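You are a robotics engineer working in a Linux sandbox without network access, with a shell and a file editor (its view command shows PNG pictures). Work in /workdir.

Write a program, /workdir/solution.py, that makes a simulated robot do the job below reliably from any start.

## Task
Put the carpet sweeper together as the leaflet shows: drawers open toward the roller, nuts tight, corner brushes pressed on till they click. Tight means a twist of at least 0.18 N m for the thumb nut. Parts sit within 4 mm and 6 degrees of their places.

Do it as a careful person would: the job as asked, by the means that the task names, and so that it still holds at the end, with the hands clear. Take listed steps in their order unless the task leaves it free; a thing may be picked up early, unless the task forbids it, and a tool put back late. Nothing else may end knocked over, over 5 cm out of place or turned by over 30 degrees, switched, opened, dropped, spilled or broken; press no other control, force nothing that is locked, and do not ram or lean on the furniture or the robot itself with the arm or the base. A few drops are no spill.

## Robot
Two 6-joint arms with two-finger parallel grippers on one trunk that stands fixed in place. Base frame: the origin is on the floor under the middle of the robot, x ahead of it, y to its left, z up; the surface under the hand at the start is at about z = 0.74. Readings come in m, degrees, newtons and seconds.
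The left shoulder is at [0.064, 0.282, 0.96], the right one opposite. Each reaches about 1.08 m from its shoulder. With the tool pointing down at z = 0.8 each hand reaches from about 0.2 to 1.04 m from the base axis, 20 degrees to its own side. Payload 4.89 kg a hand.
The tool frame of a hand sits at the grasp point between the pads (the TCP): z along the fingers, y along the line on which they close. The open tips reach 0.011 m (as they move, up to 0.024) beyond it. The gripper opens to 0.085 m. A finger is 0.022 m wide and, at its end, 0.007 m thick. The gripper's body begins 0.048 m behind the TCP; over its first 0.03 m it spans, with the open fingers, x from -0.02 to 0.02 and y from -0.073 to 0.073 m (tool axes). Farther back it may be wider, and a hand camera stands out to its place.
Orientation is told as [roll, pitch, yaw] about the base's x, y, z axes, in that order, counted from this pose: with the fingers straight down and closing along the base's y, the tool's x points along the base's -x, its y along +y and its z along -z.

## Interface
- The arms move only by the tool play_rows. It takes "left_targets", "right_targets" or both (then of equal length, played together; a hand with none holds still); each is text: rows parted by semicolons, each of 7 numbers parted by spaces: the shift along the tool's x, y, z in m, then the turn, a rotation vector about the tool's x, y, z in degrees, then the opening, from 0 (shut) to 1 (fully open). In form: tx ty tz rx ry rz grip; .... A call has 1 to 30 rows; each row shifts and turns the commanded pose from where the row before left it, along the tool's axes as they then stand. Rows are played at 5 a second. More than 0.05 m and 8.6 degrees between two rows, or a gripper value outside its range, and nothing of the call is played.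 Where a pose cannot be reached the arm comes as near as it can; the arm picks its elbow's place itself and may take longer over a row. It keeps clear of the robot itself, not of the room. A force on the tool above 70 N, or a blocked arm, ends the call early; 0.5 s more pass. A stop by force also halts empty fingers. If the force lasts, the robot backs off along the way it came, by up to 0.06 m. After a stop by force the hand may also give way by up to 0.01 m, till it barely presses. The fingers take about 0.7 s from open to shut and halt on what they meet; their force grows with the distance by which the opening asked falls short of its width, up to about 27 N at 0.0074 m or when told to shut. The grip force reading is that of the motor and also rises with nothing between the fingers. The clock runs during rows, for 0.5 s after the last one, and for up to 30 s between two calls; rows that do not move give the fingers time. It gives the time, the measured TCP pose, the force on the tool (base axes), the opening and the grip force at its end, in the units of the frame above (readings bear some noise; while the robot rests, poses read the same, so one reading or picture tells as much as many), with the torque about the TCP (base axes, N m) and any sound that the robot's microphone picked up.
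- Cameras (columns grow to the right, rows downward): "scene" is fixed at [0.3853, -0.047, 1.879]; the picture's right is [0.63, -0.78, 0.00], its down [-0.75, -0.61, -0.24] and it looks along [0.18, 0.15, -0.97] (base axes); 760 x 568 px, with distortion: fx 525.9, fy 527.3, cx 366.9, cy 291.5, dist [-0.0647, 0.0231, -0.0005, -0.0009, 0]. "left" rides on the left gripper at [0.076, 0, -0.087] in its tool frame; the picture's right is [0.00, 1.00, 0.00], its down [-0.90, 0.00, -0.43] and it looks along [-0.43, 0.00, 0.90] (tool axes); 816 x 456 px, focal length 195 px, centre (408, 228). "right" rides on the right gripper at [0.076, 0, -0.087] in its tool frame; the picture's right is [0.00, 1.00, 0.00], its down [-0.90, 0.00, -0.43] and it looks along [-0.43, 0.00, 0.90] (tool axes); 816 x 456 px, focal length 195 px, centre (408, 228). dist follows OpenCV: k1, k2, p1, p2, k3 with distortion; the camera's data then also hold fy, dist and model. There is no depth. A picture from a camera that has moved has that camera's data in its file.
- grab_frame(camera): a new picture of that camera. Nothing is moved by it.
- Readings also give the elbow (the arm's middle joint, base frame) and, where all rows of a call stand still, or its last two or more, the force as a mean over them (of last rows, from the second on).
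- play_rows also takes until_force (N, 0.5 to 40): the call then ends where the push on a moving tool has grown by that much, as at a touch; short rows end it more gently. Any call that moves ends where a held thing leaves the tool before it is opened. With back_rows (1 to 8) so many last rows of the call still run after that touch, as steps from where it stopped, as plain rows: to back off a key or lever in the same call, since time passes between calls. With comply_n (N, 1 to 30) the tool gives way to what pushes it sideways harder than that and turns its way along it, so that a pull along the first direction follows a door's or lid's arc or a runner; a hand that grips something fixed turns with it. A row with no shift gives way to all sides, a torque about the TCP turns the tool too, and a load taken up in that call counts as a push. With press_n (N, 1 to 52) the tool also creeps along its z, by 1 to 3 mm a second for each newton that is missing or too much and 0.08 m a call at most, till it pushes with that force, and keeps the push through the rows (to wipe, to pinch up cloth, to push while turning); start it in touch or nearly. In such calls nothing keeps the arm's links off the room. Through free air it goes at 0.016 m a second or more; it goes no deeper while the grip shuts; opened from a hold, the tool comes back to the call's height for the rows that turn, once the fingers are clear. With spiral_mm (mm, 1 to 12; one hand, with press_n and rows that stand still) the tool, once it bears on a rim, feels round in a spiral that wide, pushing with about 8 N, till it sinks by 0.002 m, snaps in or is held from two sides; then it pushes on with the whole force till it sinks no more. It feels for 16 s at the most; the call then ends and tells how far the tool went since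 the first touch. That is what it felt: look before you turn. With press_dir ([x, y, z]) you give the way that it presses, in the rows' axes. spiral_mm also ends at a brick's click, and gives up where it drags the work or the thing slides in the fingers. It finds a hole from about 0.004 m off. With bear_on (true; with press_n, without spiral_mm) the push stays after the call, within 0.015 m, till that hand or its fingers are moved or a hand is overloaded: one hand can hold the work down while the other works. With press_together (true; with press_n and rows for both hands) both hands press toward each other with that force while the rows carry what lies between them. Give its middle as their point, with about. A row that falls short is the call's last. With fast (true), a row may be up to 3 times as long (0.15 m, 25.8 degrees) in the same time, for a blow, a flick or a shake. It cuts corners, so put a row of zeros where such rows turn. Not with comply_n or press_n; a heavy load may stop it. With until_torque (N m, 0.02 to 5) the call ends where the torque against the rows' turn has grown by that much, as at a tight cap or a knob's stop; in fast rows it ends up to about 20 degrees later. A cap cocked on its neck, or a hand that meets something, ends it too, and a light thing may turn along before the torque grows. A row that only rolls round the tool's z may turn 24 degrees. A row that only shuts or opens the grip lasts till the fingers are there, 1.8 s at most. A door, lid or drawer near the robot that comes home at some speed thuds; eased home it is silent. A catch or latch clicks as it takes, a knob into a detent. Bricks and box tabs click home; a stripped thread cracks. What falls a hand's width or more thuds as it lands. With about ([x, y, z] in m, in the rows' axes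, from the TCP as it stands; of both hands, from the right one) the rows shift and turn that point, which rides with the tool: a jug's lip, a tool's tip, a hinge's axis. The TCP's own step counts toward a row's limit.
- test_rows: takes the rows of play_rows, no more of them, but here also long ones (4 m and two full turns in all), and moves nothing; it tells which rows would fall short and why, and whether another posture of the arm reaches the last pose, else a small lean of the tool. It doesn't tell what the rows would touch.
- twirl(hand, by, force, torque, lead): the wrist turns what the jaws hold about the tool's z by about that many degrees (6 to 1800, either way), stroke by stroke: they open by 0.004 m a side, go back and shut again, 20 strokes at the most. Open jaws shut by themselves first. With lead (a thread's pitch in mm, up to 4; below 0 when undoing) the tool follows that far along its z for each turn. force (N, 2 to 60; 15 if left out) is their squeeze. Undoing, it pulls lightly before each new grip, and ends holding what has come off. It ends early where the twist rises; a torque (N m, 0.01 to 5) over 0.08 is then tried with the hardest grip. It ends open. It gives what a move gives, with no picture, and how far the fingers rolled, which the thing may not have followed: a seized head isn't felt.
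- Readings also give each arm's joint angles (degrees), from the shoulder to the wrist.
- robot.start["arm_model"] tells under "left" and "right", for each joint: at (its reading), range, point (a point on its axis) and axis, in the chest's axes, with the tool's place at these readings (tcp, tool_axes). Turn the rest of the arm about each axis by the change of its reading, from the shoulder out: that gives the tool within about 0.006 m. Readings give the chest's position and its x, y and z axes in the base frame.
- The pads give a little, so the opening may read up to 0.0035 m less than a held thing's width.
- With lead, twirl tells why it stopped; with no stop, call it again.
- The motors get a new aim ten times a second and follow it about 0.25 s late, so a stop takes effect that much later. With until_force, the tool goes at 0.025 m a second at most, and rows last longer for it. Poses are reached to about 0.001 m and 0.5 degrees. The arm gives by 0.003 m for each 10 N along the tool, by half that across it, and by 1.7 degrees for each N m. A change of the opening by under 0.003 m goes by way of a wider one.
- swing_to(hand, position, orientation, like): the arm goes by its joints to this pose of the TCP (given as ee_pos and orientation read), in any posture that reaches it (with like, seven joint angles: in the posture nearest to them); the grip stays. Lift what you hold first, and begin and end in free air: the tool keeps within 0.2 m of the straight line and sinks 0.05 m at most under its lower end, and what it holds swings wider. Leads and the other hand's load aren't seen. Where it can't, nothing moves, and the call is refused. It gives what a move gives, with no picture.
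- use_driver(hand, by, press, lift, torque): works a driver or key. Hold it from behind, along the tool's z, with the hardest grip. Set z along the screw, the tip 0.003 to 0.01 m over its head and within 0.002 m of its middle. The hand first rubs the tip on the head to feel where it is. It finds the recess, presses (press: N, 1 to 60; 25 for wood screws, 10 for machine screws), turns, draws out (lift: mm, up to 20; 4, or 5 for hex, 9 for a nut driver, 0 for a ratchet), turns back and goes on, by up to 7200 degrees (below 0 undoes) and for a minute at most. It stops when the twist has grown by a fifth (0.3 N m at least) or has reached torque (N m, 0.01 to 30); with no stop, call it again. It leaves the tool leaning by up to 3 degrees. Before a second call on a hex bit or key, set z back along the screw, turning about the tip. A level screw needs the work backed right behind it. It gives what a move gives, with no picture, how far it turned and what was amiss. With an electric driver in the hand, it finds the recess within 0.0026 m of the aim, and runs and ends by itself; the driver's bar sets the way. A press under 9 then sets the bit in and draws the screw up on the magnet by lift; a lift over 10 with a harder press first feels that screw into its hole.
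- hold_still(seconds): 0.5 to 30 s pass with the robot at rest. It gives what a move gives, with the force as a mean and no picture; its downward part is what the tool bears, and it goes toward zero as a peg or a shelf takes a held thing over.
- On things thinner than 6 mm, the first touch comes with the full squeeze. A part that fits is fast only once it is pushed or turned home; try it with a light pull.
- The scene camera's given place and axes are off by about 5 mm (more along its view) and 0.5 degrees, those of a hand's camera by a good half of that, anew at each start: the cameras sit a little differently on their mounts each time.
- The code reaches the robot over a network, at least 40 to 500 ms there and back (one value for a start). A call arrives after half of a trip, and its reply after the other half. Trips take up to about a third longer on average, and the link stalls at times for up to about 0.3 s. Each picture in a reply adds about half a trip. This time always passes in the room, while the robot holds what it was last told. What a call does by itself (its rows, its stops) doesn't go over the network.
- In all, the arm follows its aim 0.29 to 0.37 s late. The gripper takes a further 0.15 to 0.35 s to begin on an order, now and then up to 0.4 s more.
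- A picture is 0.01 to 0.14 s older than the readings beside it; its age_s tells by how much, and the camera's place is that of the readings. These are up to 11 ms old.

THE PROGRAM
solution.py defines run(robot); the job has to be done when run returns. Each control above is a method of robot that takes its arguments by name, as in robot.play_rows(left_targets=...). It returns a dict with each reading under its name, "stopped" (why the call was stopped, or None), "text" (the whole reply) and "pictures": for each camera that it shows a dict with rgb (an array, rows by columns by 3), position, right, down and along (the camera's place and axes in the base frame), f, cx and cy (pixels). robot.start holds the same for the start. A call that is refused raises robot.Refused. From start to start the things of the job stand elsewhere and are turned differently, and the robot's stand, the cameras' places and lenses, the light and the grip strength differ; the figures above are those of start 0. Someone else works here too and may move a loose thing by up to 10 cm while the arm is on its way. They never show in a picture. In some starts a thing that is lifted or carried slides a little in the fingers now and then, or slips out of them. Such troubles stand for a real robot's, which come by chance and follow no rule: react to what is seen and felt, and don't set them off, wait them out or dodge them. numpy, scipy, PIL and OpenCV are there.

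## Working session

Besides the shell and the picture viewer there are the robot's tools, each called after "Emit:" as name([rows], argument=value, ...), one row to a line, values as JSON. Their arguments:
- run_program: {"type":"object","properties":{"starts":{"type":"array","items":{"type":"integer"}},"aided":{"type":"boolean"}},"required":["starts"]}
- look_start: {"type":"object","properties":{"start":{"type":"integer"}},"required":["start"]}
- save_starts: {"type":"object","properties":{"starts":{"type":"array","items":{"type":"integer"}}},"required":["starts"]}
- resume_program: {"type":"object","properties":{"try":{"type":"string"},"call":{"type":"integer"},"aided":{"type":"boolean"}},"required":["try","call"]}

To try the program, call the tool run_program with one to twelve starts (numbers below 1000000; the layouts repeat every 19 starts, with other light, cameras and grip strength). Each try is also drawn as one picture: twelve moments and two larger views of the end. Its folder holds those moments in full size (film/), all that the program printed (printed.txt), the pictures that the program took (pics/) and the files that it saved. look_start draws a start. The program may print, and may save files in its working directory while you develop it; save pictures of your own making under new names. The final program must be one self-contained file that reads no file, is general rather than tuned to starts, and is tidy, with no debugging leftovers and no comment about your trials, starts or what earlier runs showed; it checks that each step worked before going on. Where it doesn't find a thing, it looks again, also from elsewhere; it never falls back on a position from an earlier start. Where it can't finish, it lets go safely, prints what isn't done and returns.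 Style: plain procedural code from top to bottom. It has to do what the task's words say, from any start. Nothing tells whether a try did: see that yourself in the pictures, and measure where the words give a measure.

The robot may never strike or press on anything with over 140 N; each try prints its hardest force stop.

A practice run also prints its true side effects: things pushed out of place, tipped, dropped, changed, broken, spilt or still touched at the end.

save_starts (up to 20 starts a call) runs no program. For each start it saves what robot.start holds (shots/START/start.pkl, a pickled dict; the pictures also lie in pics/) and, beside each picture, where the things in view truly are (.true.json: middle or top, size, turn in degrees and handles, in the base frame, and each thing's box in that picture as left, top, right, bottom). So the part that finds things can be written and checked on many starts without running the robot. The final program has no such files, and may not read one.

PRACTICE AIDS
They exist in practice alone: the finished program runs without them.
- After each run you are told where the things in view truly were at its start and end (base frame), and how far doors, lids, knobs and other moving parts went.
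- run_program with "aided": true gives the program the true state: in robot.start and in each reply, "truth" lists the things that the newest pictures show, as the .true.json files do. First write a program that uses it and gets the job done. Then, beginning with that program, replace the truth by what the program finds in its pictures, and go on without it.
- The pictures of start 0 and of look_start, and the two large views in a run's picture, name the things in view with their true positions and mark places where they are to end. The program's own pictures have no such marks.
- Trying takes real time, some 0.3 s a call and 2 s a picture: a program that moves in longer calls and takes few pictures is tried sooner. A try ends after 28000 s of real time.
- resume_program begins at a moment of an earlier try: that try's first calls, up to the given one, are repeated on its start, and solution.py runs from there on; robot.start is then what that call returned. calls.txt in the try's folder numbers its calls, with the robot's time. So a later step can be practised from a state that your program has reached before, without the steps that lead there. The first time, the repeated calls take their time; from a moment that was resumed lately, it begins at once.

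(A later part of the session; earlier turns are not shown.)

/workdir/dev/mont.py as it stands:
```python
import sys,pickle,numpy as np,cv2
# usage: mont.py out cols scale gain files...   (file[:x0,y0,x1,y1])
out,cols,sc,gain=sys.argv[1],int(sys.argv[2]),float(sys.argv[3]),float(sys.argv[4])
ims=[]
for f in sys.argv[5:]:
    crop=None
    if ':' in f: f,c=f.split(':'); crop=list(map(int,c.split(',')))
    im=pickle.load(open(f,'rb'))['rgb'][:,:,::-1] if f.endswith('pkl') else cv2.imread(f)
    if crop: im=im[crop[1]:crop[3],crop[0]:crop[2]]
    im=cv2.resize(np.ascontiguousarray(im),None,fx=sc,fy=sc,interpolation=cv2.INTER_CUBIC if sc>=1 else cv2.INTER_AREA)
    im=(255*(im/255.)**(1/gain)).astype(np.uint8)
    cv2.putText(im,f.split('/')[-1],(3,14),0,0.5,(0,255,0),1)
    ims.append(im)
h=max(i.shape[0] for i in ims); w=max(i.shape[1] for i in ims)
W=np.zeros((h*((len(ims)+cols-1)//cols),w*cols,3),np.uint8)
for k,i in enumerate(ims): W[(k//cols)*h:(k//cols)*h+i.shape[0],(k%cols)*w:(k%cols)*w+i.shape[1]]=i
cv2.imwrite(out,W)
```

View /workdir/v/a.png

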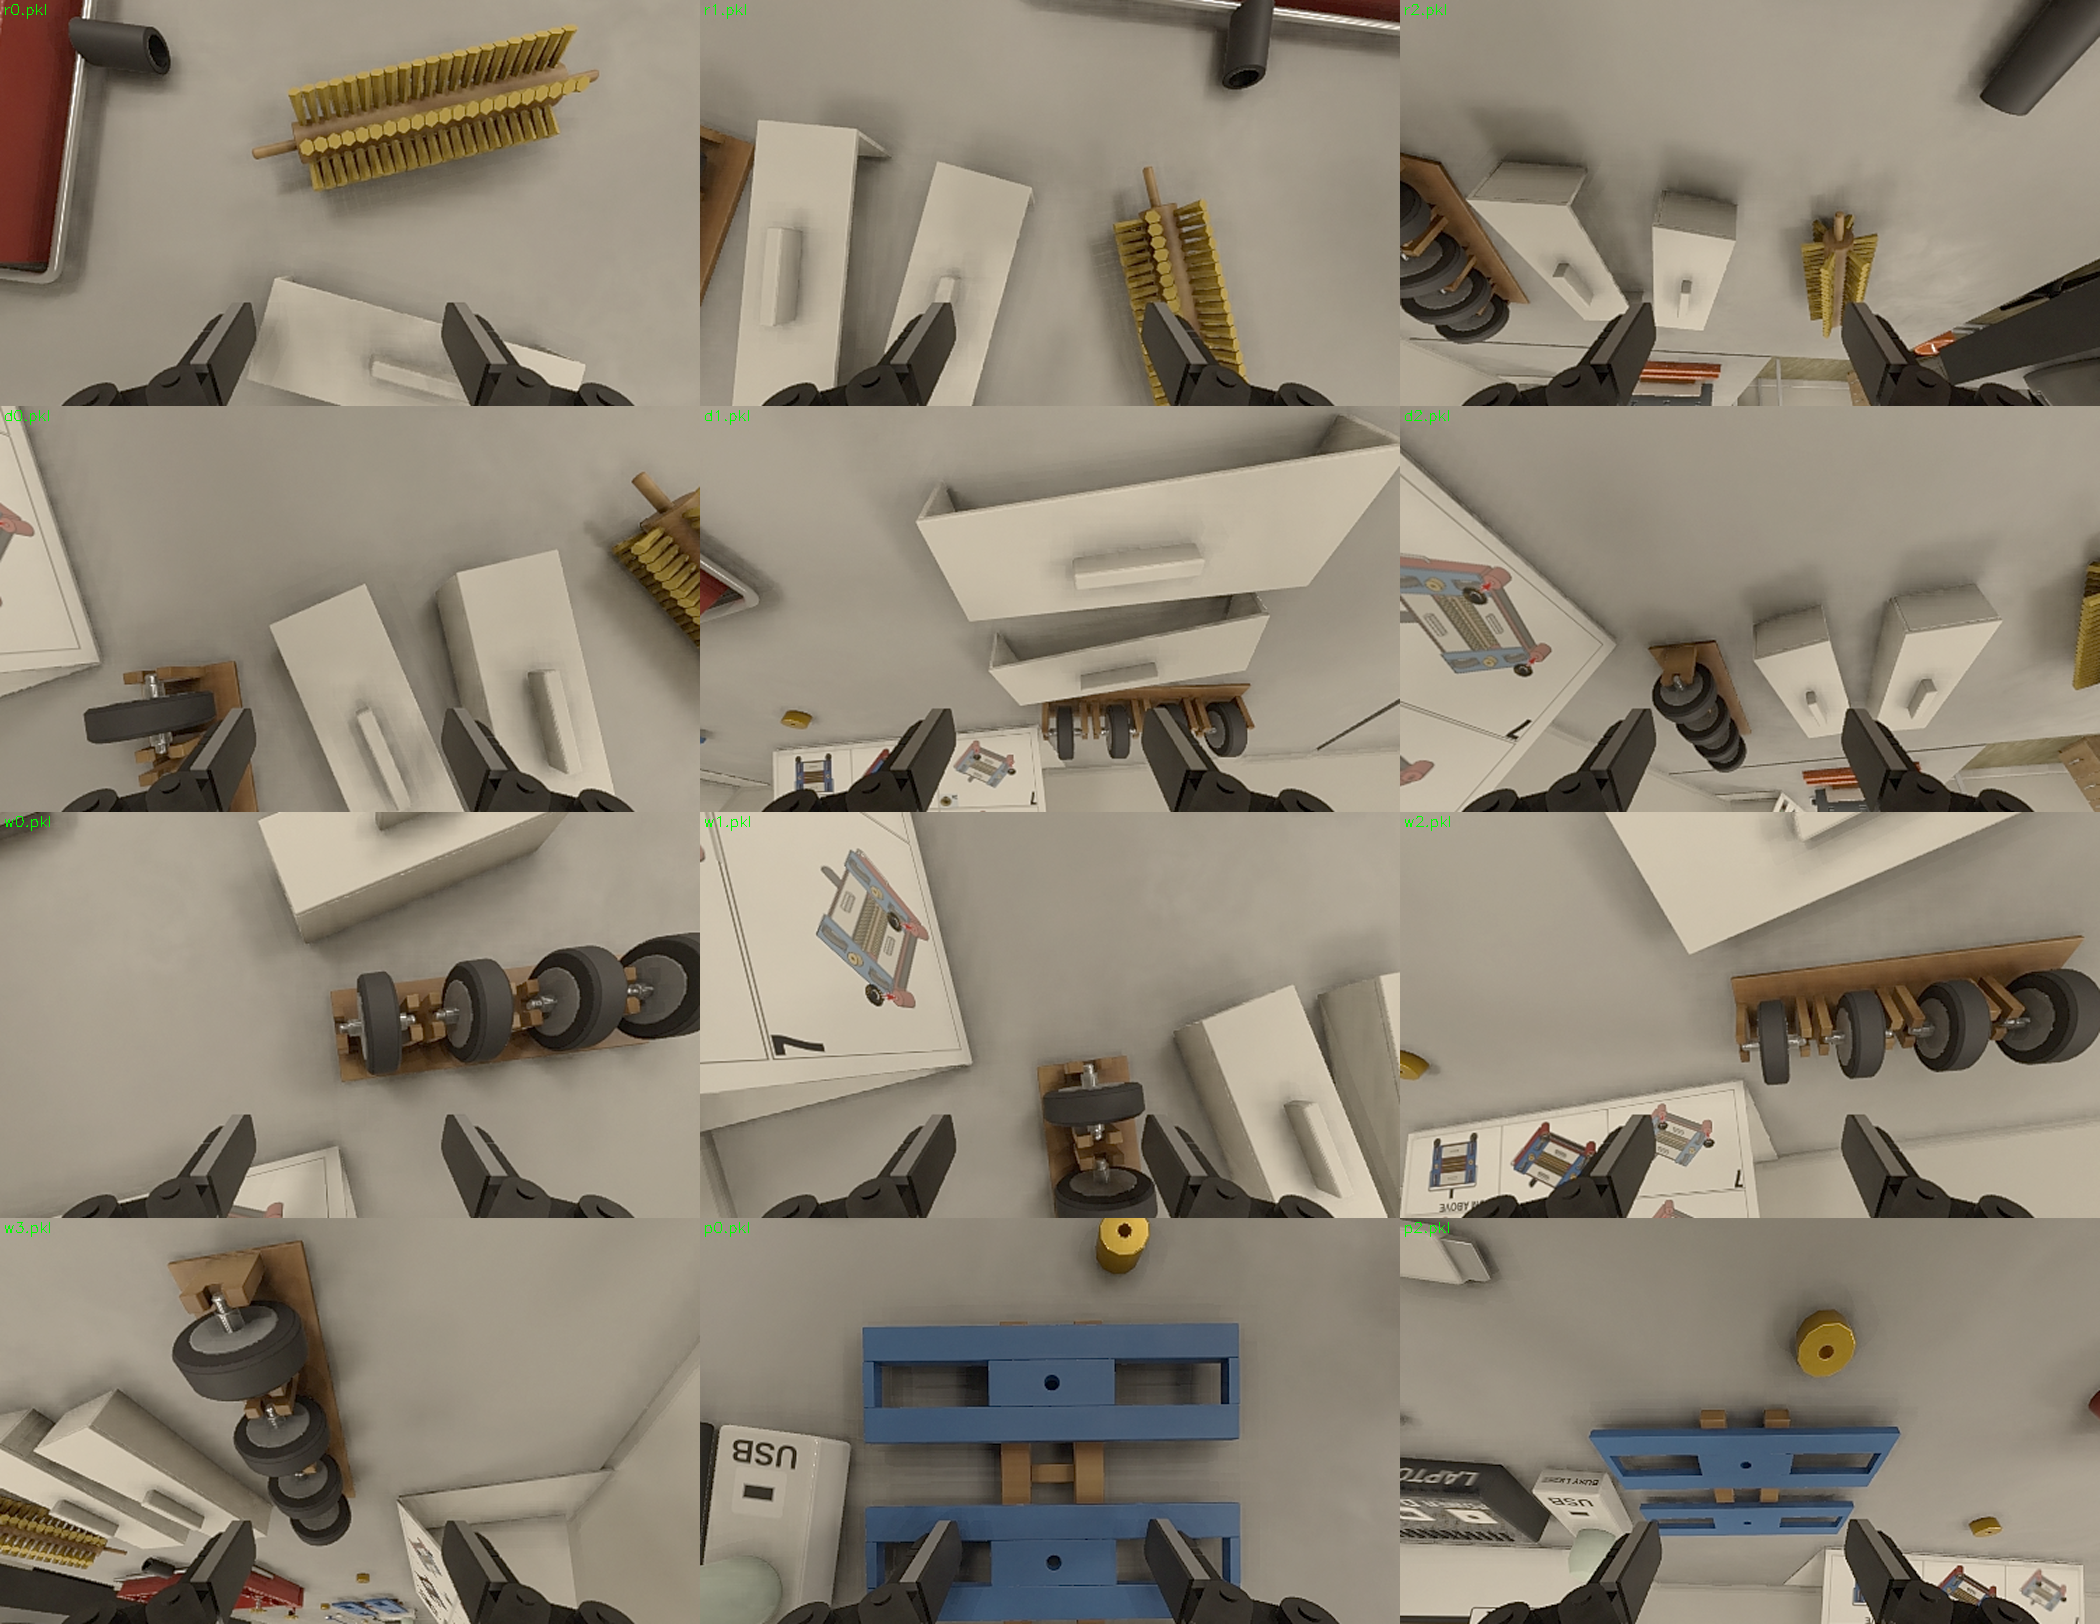

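View /workdir/v/b.png

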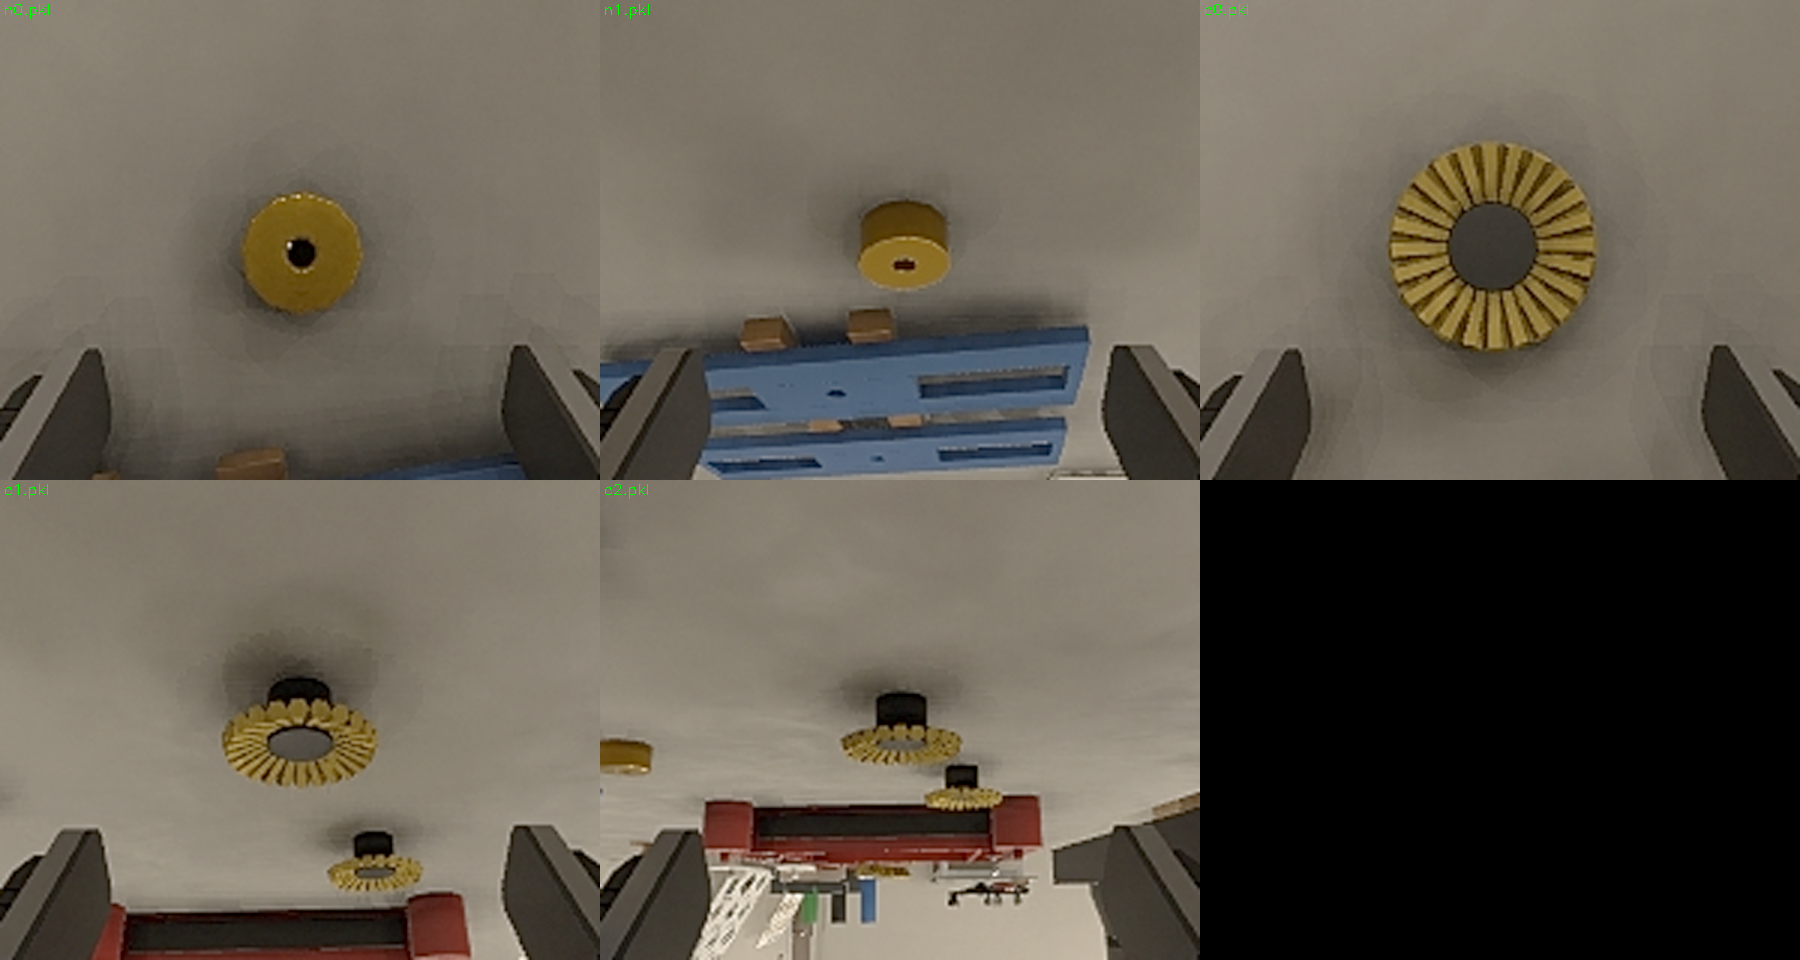

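View /workdir/v/c.png

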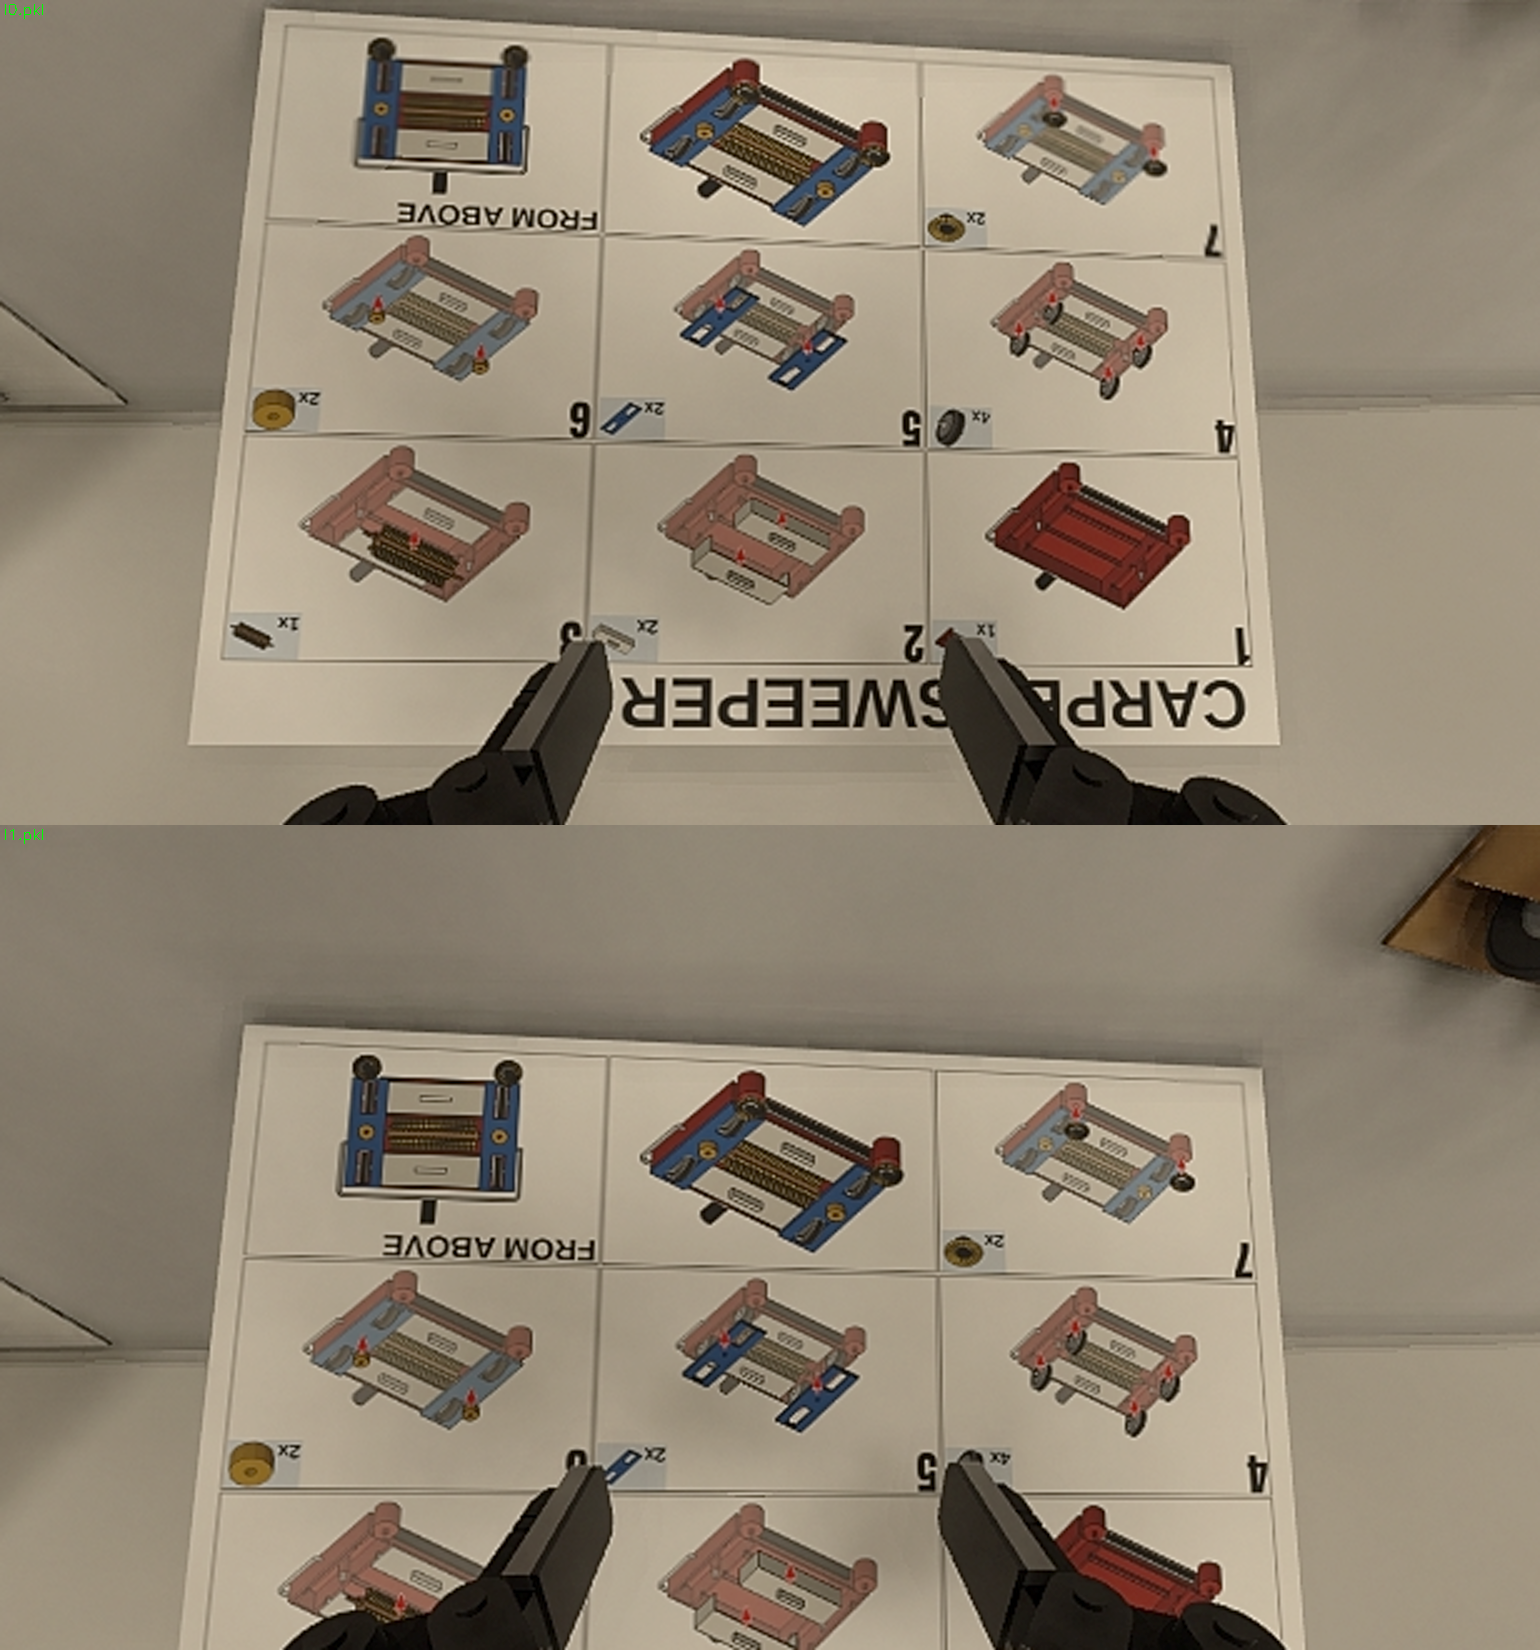

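```bash
cd /workdir; R=runs/003_start0; grep "^go left" $R/printed.txt | awk 'NR<=40' | cut -c1-110 | sed 's/  */ /g'; python3 - <<'EOF'
import pickle
for n in ['s0','s1','s2','s3','s4','s5','s6','s12','s13','r0']:
    p=pickle.load(open(f'/workdir/runs/003_start0/{n}.pkl','rb'))
    r=p['read']; print(n,r['left_joint angles'],r.get("left joints allow a turn about the tool's z of"),p['age_s'],p['position'])
EOF
```

```text
go left [ 0.462 -0.0213 0.86 ] -> [0.4625, -0.0226, 0.8618] [0.1, 25.4, -90.0] [-0.1, -0.3, -0.4] 0.0851 No
go left [ 0.462 -0.0213 0.8588] -> [0.4623, -0.0222, 0.8595] [0.0, 25.2, -89.9] [-0.4, -0.7, 0.6] 0.0851 Non
go left [ 0.462 -0.0213 0.86 ] -> [0.4618, -0.0215, 0.8607] [0.1, 25.2, -89.9] [0.6, 0.0, 0.0] 0.0851 None 
go left [0.4933 0.01 0.86 ] -> [0.4934, 0.0097, 0.8607] [0.1, 25.4, -0.2] [0.6, 0.4, 0.5] 0.0851 None t 14.
go left [0.4933 0.01 0.8588] -> [0.4935, 0.0098, 0.859] [0.2, 25.4, 0.0] [0.6, -0.6, 0.5] 0.0851 None t 15.5
go left [0.4933 0.01 0.86 ] -> [0.4936, 0.0096, 0.8599] [0.2, 25.4, 0.0] [0.5, -0.6, -1.0] 0.0851 None t 18
go left [0.462 0.0413 0.86 ] -> [0.4625, 0.0408, 0.8607] [-0.1, 25.5, 90.2] [-0.6, -0.1, -1.0] 0.0851 None t
go left [0.462 0.0413 0.8588] -> [0.4621, 0.041, 0.8601] [-0.1, 25.5, 90.1] [-0.2, -0.4, 0.7] 0.0851 None t 2
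go left [0.462 0.0413 0.86 ] -> [0.4621, 0.0408, 0.861] [-0.1, 25.5, 90.1] [-0.4, -0.1, 0.8] 0.0851 None t 2
go left [0.4349 0.0257 0.86 ] -> [0.4393, 0.0282, 0.86] [0.1, 25.2, 144.3] [0.5, 0.7, 0.8] 0.0851 None t 29.8
go left [0.4349 0.0257 0.8588] -> [0.4391, 0.0281, 0.8591] [0.1, 25.2, 144.3] [-0.7, 0.0, 0.3] 0.0851 None t 3
go left [0.4349 0.0257 0.86 ] -> [0.4376, 0.0285, 0.8602] [0.1, 25.2, 144.3] [0.6, 0.6, 0.5] 0.0851 None t 34
go left [ 0.462 -0.0382 0.9035] -> [0.4576, -0.0388, 0.9031] [0.0, -9.4, 84.1] [0.4, -0.5, -0.5] 0.0851 None
go left [ 0.462 -0.0382 0.9035] -> [0.4576, -0.0388, 0.9032] [-0.1, -9.3, 84.2] [-0.1, 0.6, 0.4] 0.0851 None
go left [0.4138 0.01 0.9035] -> [0.4151, 0.014, 0.9038] [-0.3, -9.6, -5.7] [0.3, 0.4, 0.0] 0.0851 None t 44.
go left [0.462 0.0582 0.9035] -> [0.4679, 0.0581, 0.9034] [-0.1, -9.7, -95.7] [0.4, 0.1, 0.7] 0.0851 None t 5
go left [ 0.3813 -0.05 0.86 ] -> [0.3775, -0.0426, 0.8594] [0.1, 25.1, -5.7] [-0.1, -0.2, -0.3] 0.0851 Non
go left [ 0.3813 -0.05 0.8038] -> [0.3768, -0.0427, 0.804] [0.1, 25.2, -5.7] [0.4, 0.5, 0.8] 0.0851 None t 
go left [ 0.3813 -0.05 0.86 ] -> [0.3778, -0.042, 0.861] [0.0, 25.0, -5.7] [-0.1, 0.4, -0.3] 0.0851 None t
go left [0.3813 0.07 0.86 ] -> [0.3871, 0.0761, 0.8598] [-0.2, 25.1, -5.8] [0.7, 1.3, 1.0] 0.0851 None t 62
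go left [0.3813 0.07 0.8038] -> [0.3887, 0.0773, 0.8023] [0.1, 25.3, -5.8] [0.3, 0.4, -0.8] 0.0851 None t 64
go left [0.3813 0.07 0.86 ] -> [0.3885, 0.0774, 0.859] [0.0, 25.1, -5.7] [-1.0, 0.3, -0.3] 0.0851 None t 67
go left [ 0.6013 -0.04 0.86 ] -> [0.5956, -0.0541, 0.8585] [0.1, 25.2, -5.8] [-0.6, -0.2, -0.1] 0.0851 Non
go left [ 0.6013 -0.04 0.8038] -> [0.5958, -0.054, 0.8027] [0.0, 25.2, -5.7] [0.9, -0.2, 0.3] 0.0851 None t
go left [ 0.6013 -0.04 0.86 ] -> [0.5971, -0.054, 0.8598] [0.0, 25.1, -5.7] [0.2, -0.4, -0.5] 0.0851 None 
go left [0.6013 0.08 0.86 ] -> [0.609, 0.0647, 0.8608] [-0.1, 25.2, -5.8] [-0.5, -0.1, 0.2] 0.0851 None t 7
go left [0.6013 0.08 0.8038] -> [0.6107, 0.064, 0.8053] [0.0, 25.2, -5.8] [-0.5, 0.2, -0.4] 0.0851 None t 78
go left [0.6013 0.08 0.86 ] -> [0.6107, 0.0653, 0.8603] [0.0, 25.1, -5.7] [-0.3, -0.1, 0.6] 0.0851 None t 8
go left [0.5658 0.02 0.86 ] -> [0.5667, 0.0087, 0.8613] [0.0, -14.4, -5.8] [0.1, -0.7, -0.6] 0.0851 None t 
go left [0.5658 0.02 0.8337] -> [0.567, 0.0084, 0.8364] [0.0, -14.4, -5.8] [-0.7, -0.1, -0.5] 0.0851 None t 
go left [0.5658 0.02 0.86 ] -> [0.5672, 0.0082, 0.8621] [-0.1, -14.5, -5.8] [0.3, 0.0, -0.5] 0.0851 None t 
go left [ 0.3536 -0.0021 0.86 ] -> [0.3649, 0.0092, 0.8604] [0.2, -14.5, 136.2] [-0.7, 0.4, -0.4] 0.0851 Non
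go left [ 0.3536 -0.0021 0.8337] -> [0.3662, 0.0078, 0.8342] [0.2, -14.6, 136.2] [0.1, -0.3, -0.3] 0.0851 Non
go left [ 0.3536 -0.0021 0.86 ] -> [0.3647, 0.008, 0.8599] [0.2, -14.5, 136.2] [0.5, -0.4, -0.2] 0.0851 None
go left [0.57 0.0513 0.86 ] -> [0.589, 0.0105, 0.8601] [-0.1, 25.8, 76.4] [0.1, 0.3, -0.1] 0.0851 None t 10
go left [0.57 0.0513 0.8038] -> [0.5883, 0.0102, 0.8045] [-0.1, 25.9, 76.5] [-0.2, -0.5, 0.0] 0.0851 None t 
go left [0.57 0.0513 0.86 ] -> [0.5883, 0.0104, 0.8584] [-0.1, 25.8, 76.5] [-0.4, -0.7, 0.6] 0.0851 None t 
go left [0.35 0.0513 0.86 ] -> [0.3757, 0.0625, 0.8608] [-0.3, 25.9, 76.5] [1.4, -0.9, -0.1] 0.0851 None t 
go left [0.35 0.0513 0.8038] -> [0.3753, 0.0618, 0.8052] [-0.1, 25.9, 76.5] [-0.4, -0.6, 0.5] 0.0851 None t 
go left [0.55 0.3 0.95] -> [0.628, 0.2562, 0.9502] [-0.4, 0.2, -13.6] [-0.2, 0.7, -0.3] 0.0851 None t 116.0
s0 [42.2, 33.6, 0.0, 88.0, 104.0, 108.4, -44.9] None 0.056 [0.4628 0.0098 0.9694]
s1 [26.0, 33.3, 0.0, 87.1, 97.2, 79.3, 23.7] None 0.037 [0.4623 0.0099 0.9693]
s2 [18.4, 16.6, 0.0, 124.2, 149.5, 66.0, 110.4] None 0.045 [0.4626 0.0094 0.9701]
s3 [30.7, 16.8, 0.0, 130.8, 172.8, 87.7, 175.4] None 0.044 [0.4657 0.0098 0.9695]
s4 [39.5, 25.1, 0.0, 94.6, 114.5, 97.8, 124.0] None 0.047 [ 0.449  -0.1274  0.9753]
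s5 [36.6, 12.1, 0.0, 117.1, 137.6, 94.7, 30.6] None 0.04 [0.3264 0.0238 0.9756]
s6 [23.1, 12.7, 0.0, 114.6, 130.2, 80.8, -72.2] None 0.05 [0.4771 0.1478 0.9752]
s12 [38.8, 22.9, 0.0, 108.3, 116.7, 91.0, 175.1] None 0.044 [ 0.4358 -0.0579  0.898 ]
s13 [16.9, 35.8, 0.0, 100.9, 138.5, 64.2, 93.8] None 0.041 [ 0.5811 -0.0199  0.9152]
r0 [-3.9, 33.0, 0.0, 97.3, 104.8, 87.1, 6.0] None 0.047 [0.5553 0.3036 0.9121]
```

```bash
cd /workdir; cat > dev/ortho.py <<'EOF'
import pickle,numpy as np,cv2
def load(f): return pickle.load(open(f,'rb'))
def proj(p,X):
    d=X-p['position']; z=d@p['along']
    return np.stack([p['cx']+p['f']*(d@p['right'])/z,p['cy']+p['f']*(d@p['down'])/z],-1)
def plane(p,o,u,v,ur,vr,res,gain=1.5,grid=0.01):
    us=np.arange(ur[0],ur[1],res); vs=np.arange(vr[1],vr[0],-res)
    X=np.array(o)+us[None,:,None]*np.array(u)+vs[:,None,None]*np.array(v)
    uv=proj(p,X).astype(np.float32)
    im=cv2.remap(np.ascontiguousarray(p['rgb'][:,:,::-1]),uv[...,0]-0.5,uv[...,1]-0.5,cv2.INTER_CUBIC)
    im=(255*(im/255.)**(1/gain)).astype(np.uint8)
    for k in range(int(np.ceil(ur[0]/grid)),int(ur[1]/grid)+1):
        x=int(round((k*grid-ur[0])/res)); cv2.line(im,(x,0),(x,8),(0,255,0),1)
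        if k%2==0: cv2.putText(im,'%d'%round(k*grid*1000),(x-10,20),0,0.4,(0,255,0),1)
    for k in range(int(np.ceil(vr[0]/grid)),int(vr[1]/grid)+1):
        y=int(round((vr[1]-k*grid)/res)); cv2.line(im,(0,y),(8,y),(0,255,0),1)
        if k%2==0: cv2.putText(im,'%d'%round(k*grid*1000),(10,y+4),0,0.4,(0,255,0),1)
    return im
EOF
cat > /tmp/a.py <<'EOF'
import sys; sys.path.insert(0,'/workdir/dev')
from ortho import *
R='/workdir/runs/003_start0/'
a=np.radians(3); u=[np.cos(a),np.sin(a),0]; v=[-np.sin(a),np.cos(a),0]
ims=[plane(load(R+n+'.pkl'),[0.462,0.02,0.777],u,v,(-0.16,0.16),(-0.14,0.15),0.00033) for n in ('s0','s2')]
cv2.imwrite('/workdir/v/a.png',np.hstack(ims))
EOF
python3 /tmp/a.py; R=runs/003_start0; python3 dev/mont.py v/b.png 2 2.2 1.6 $R/{s7,s10,s11,s12}.pkl:188,80,628,310
```

```text
(no output)
```

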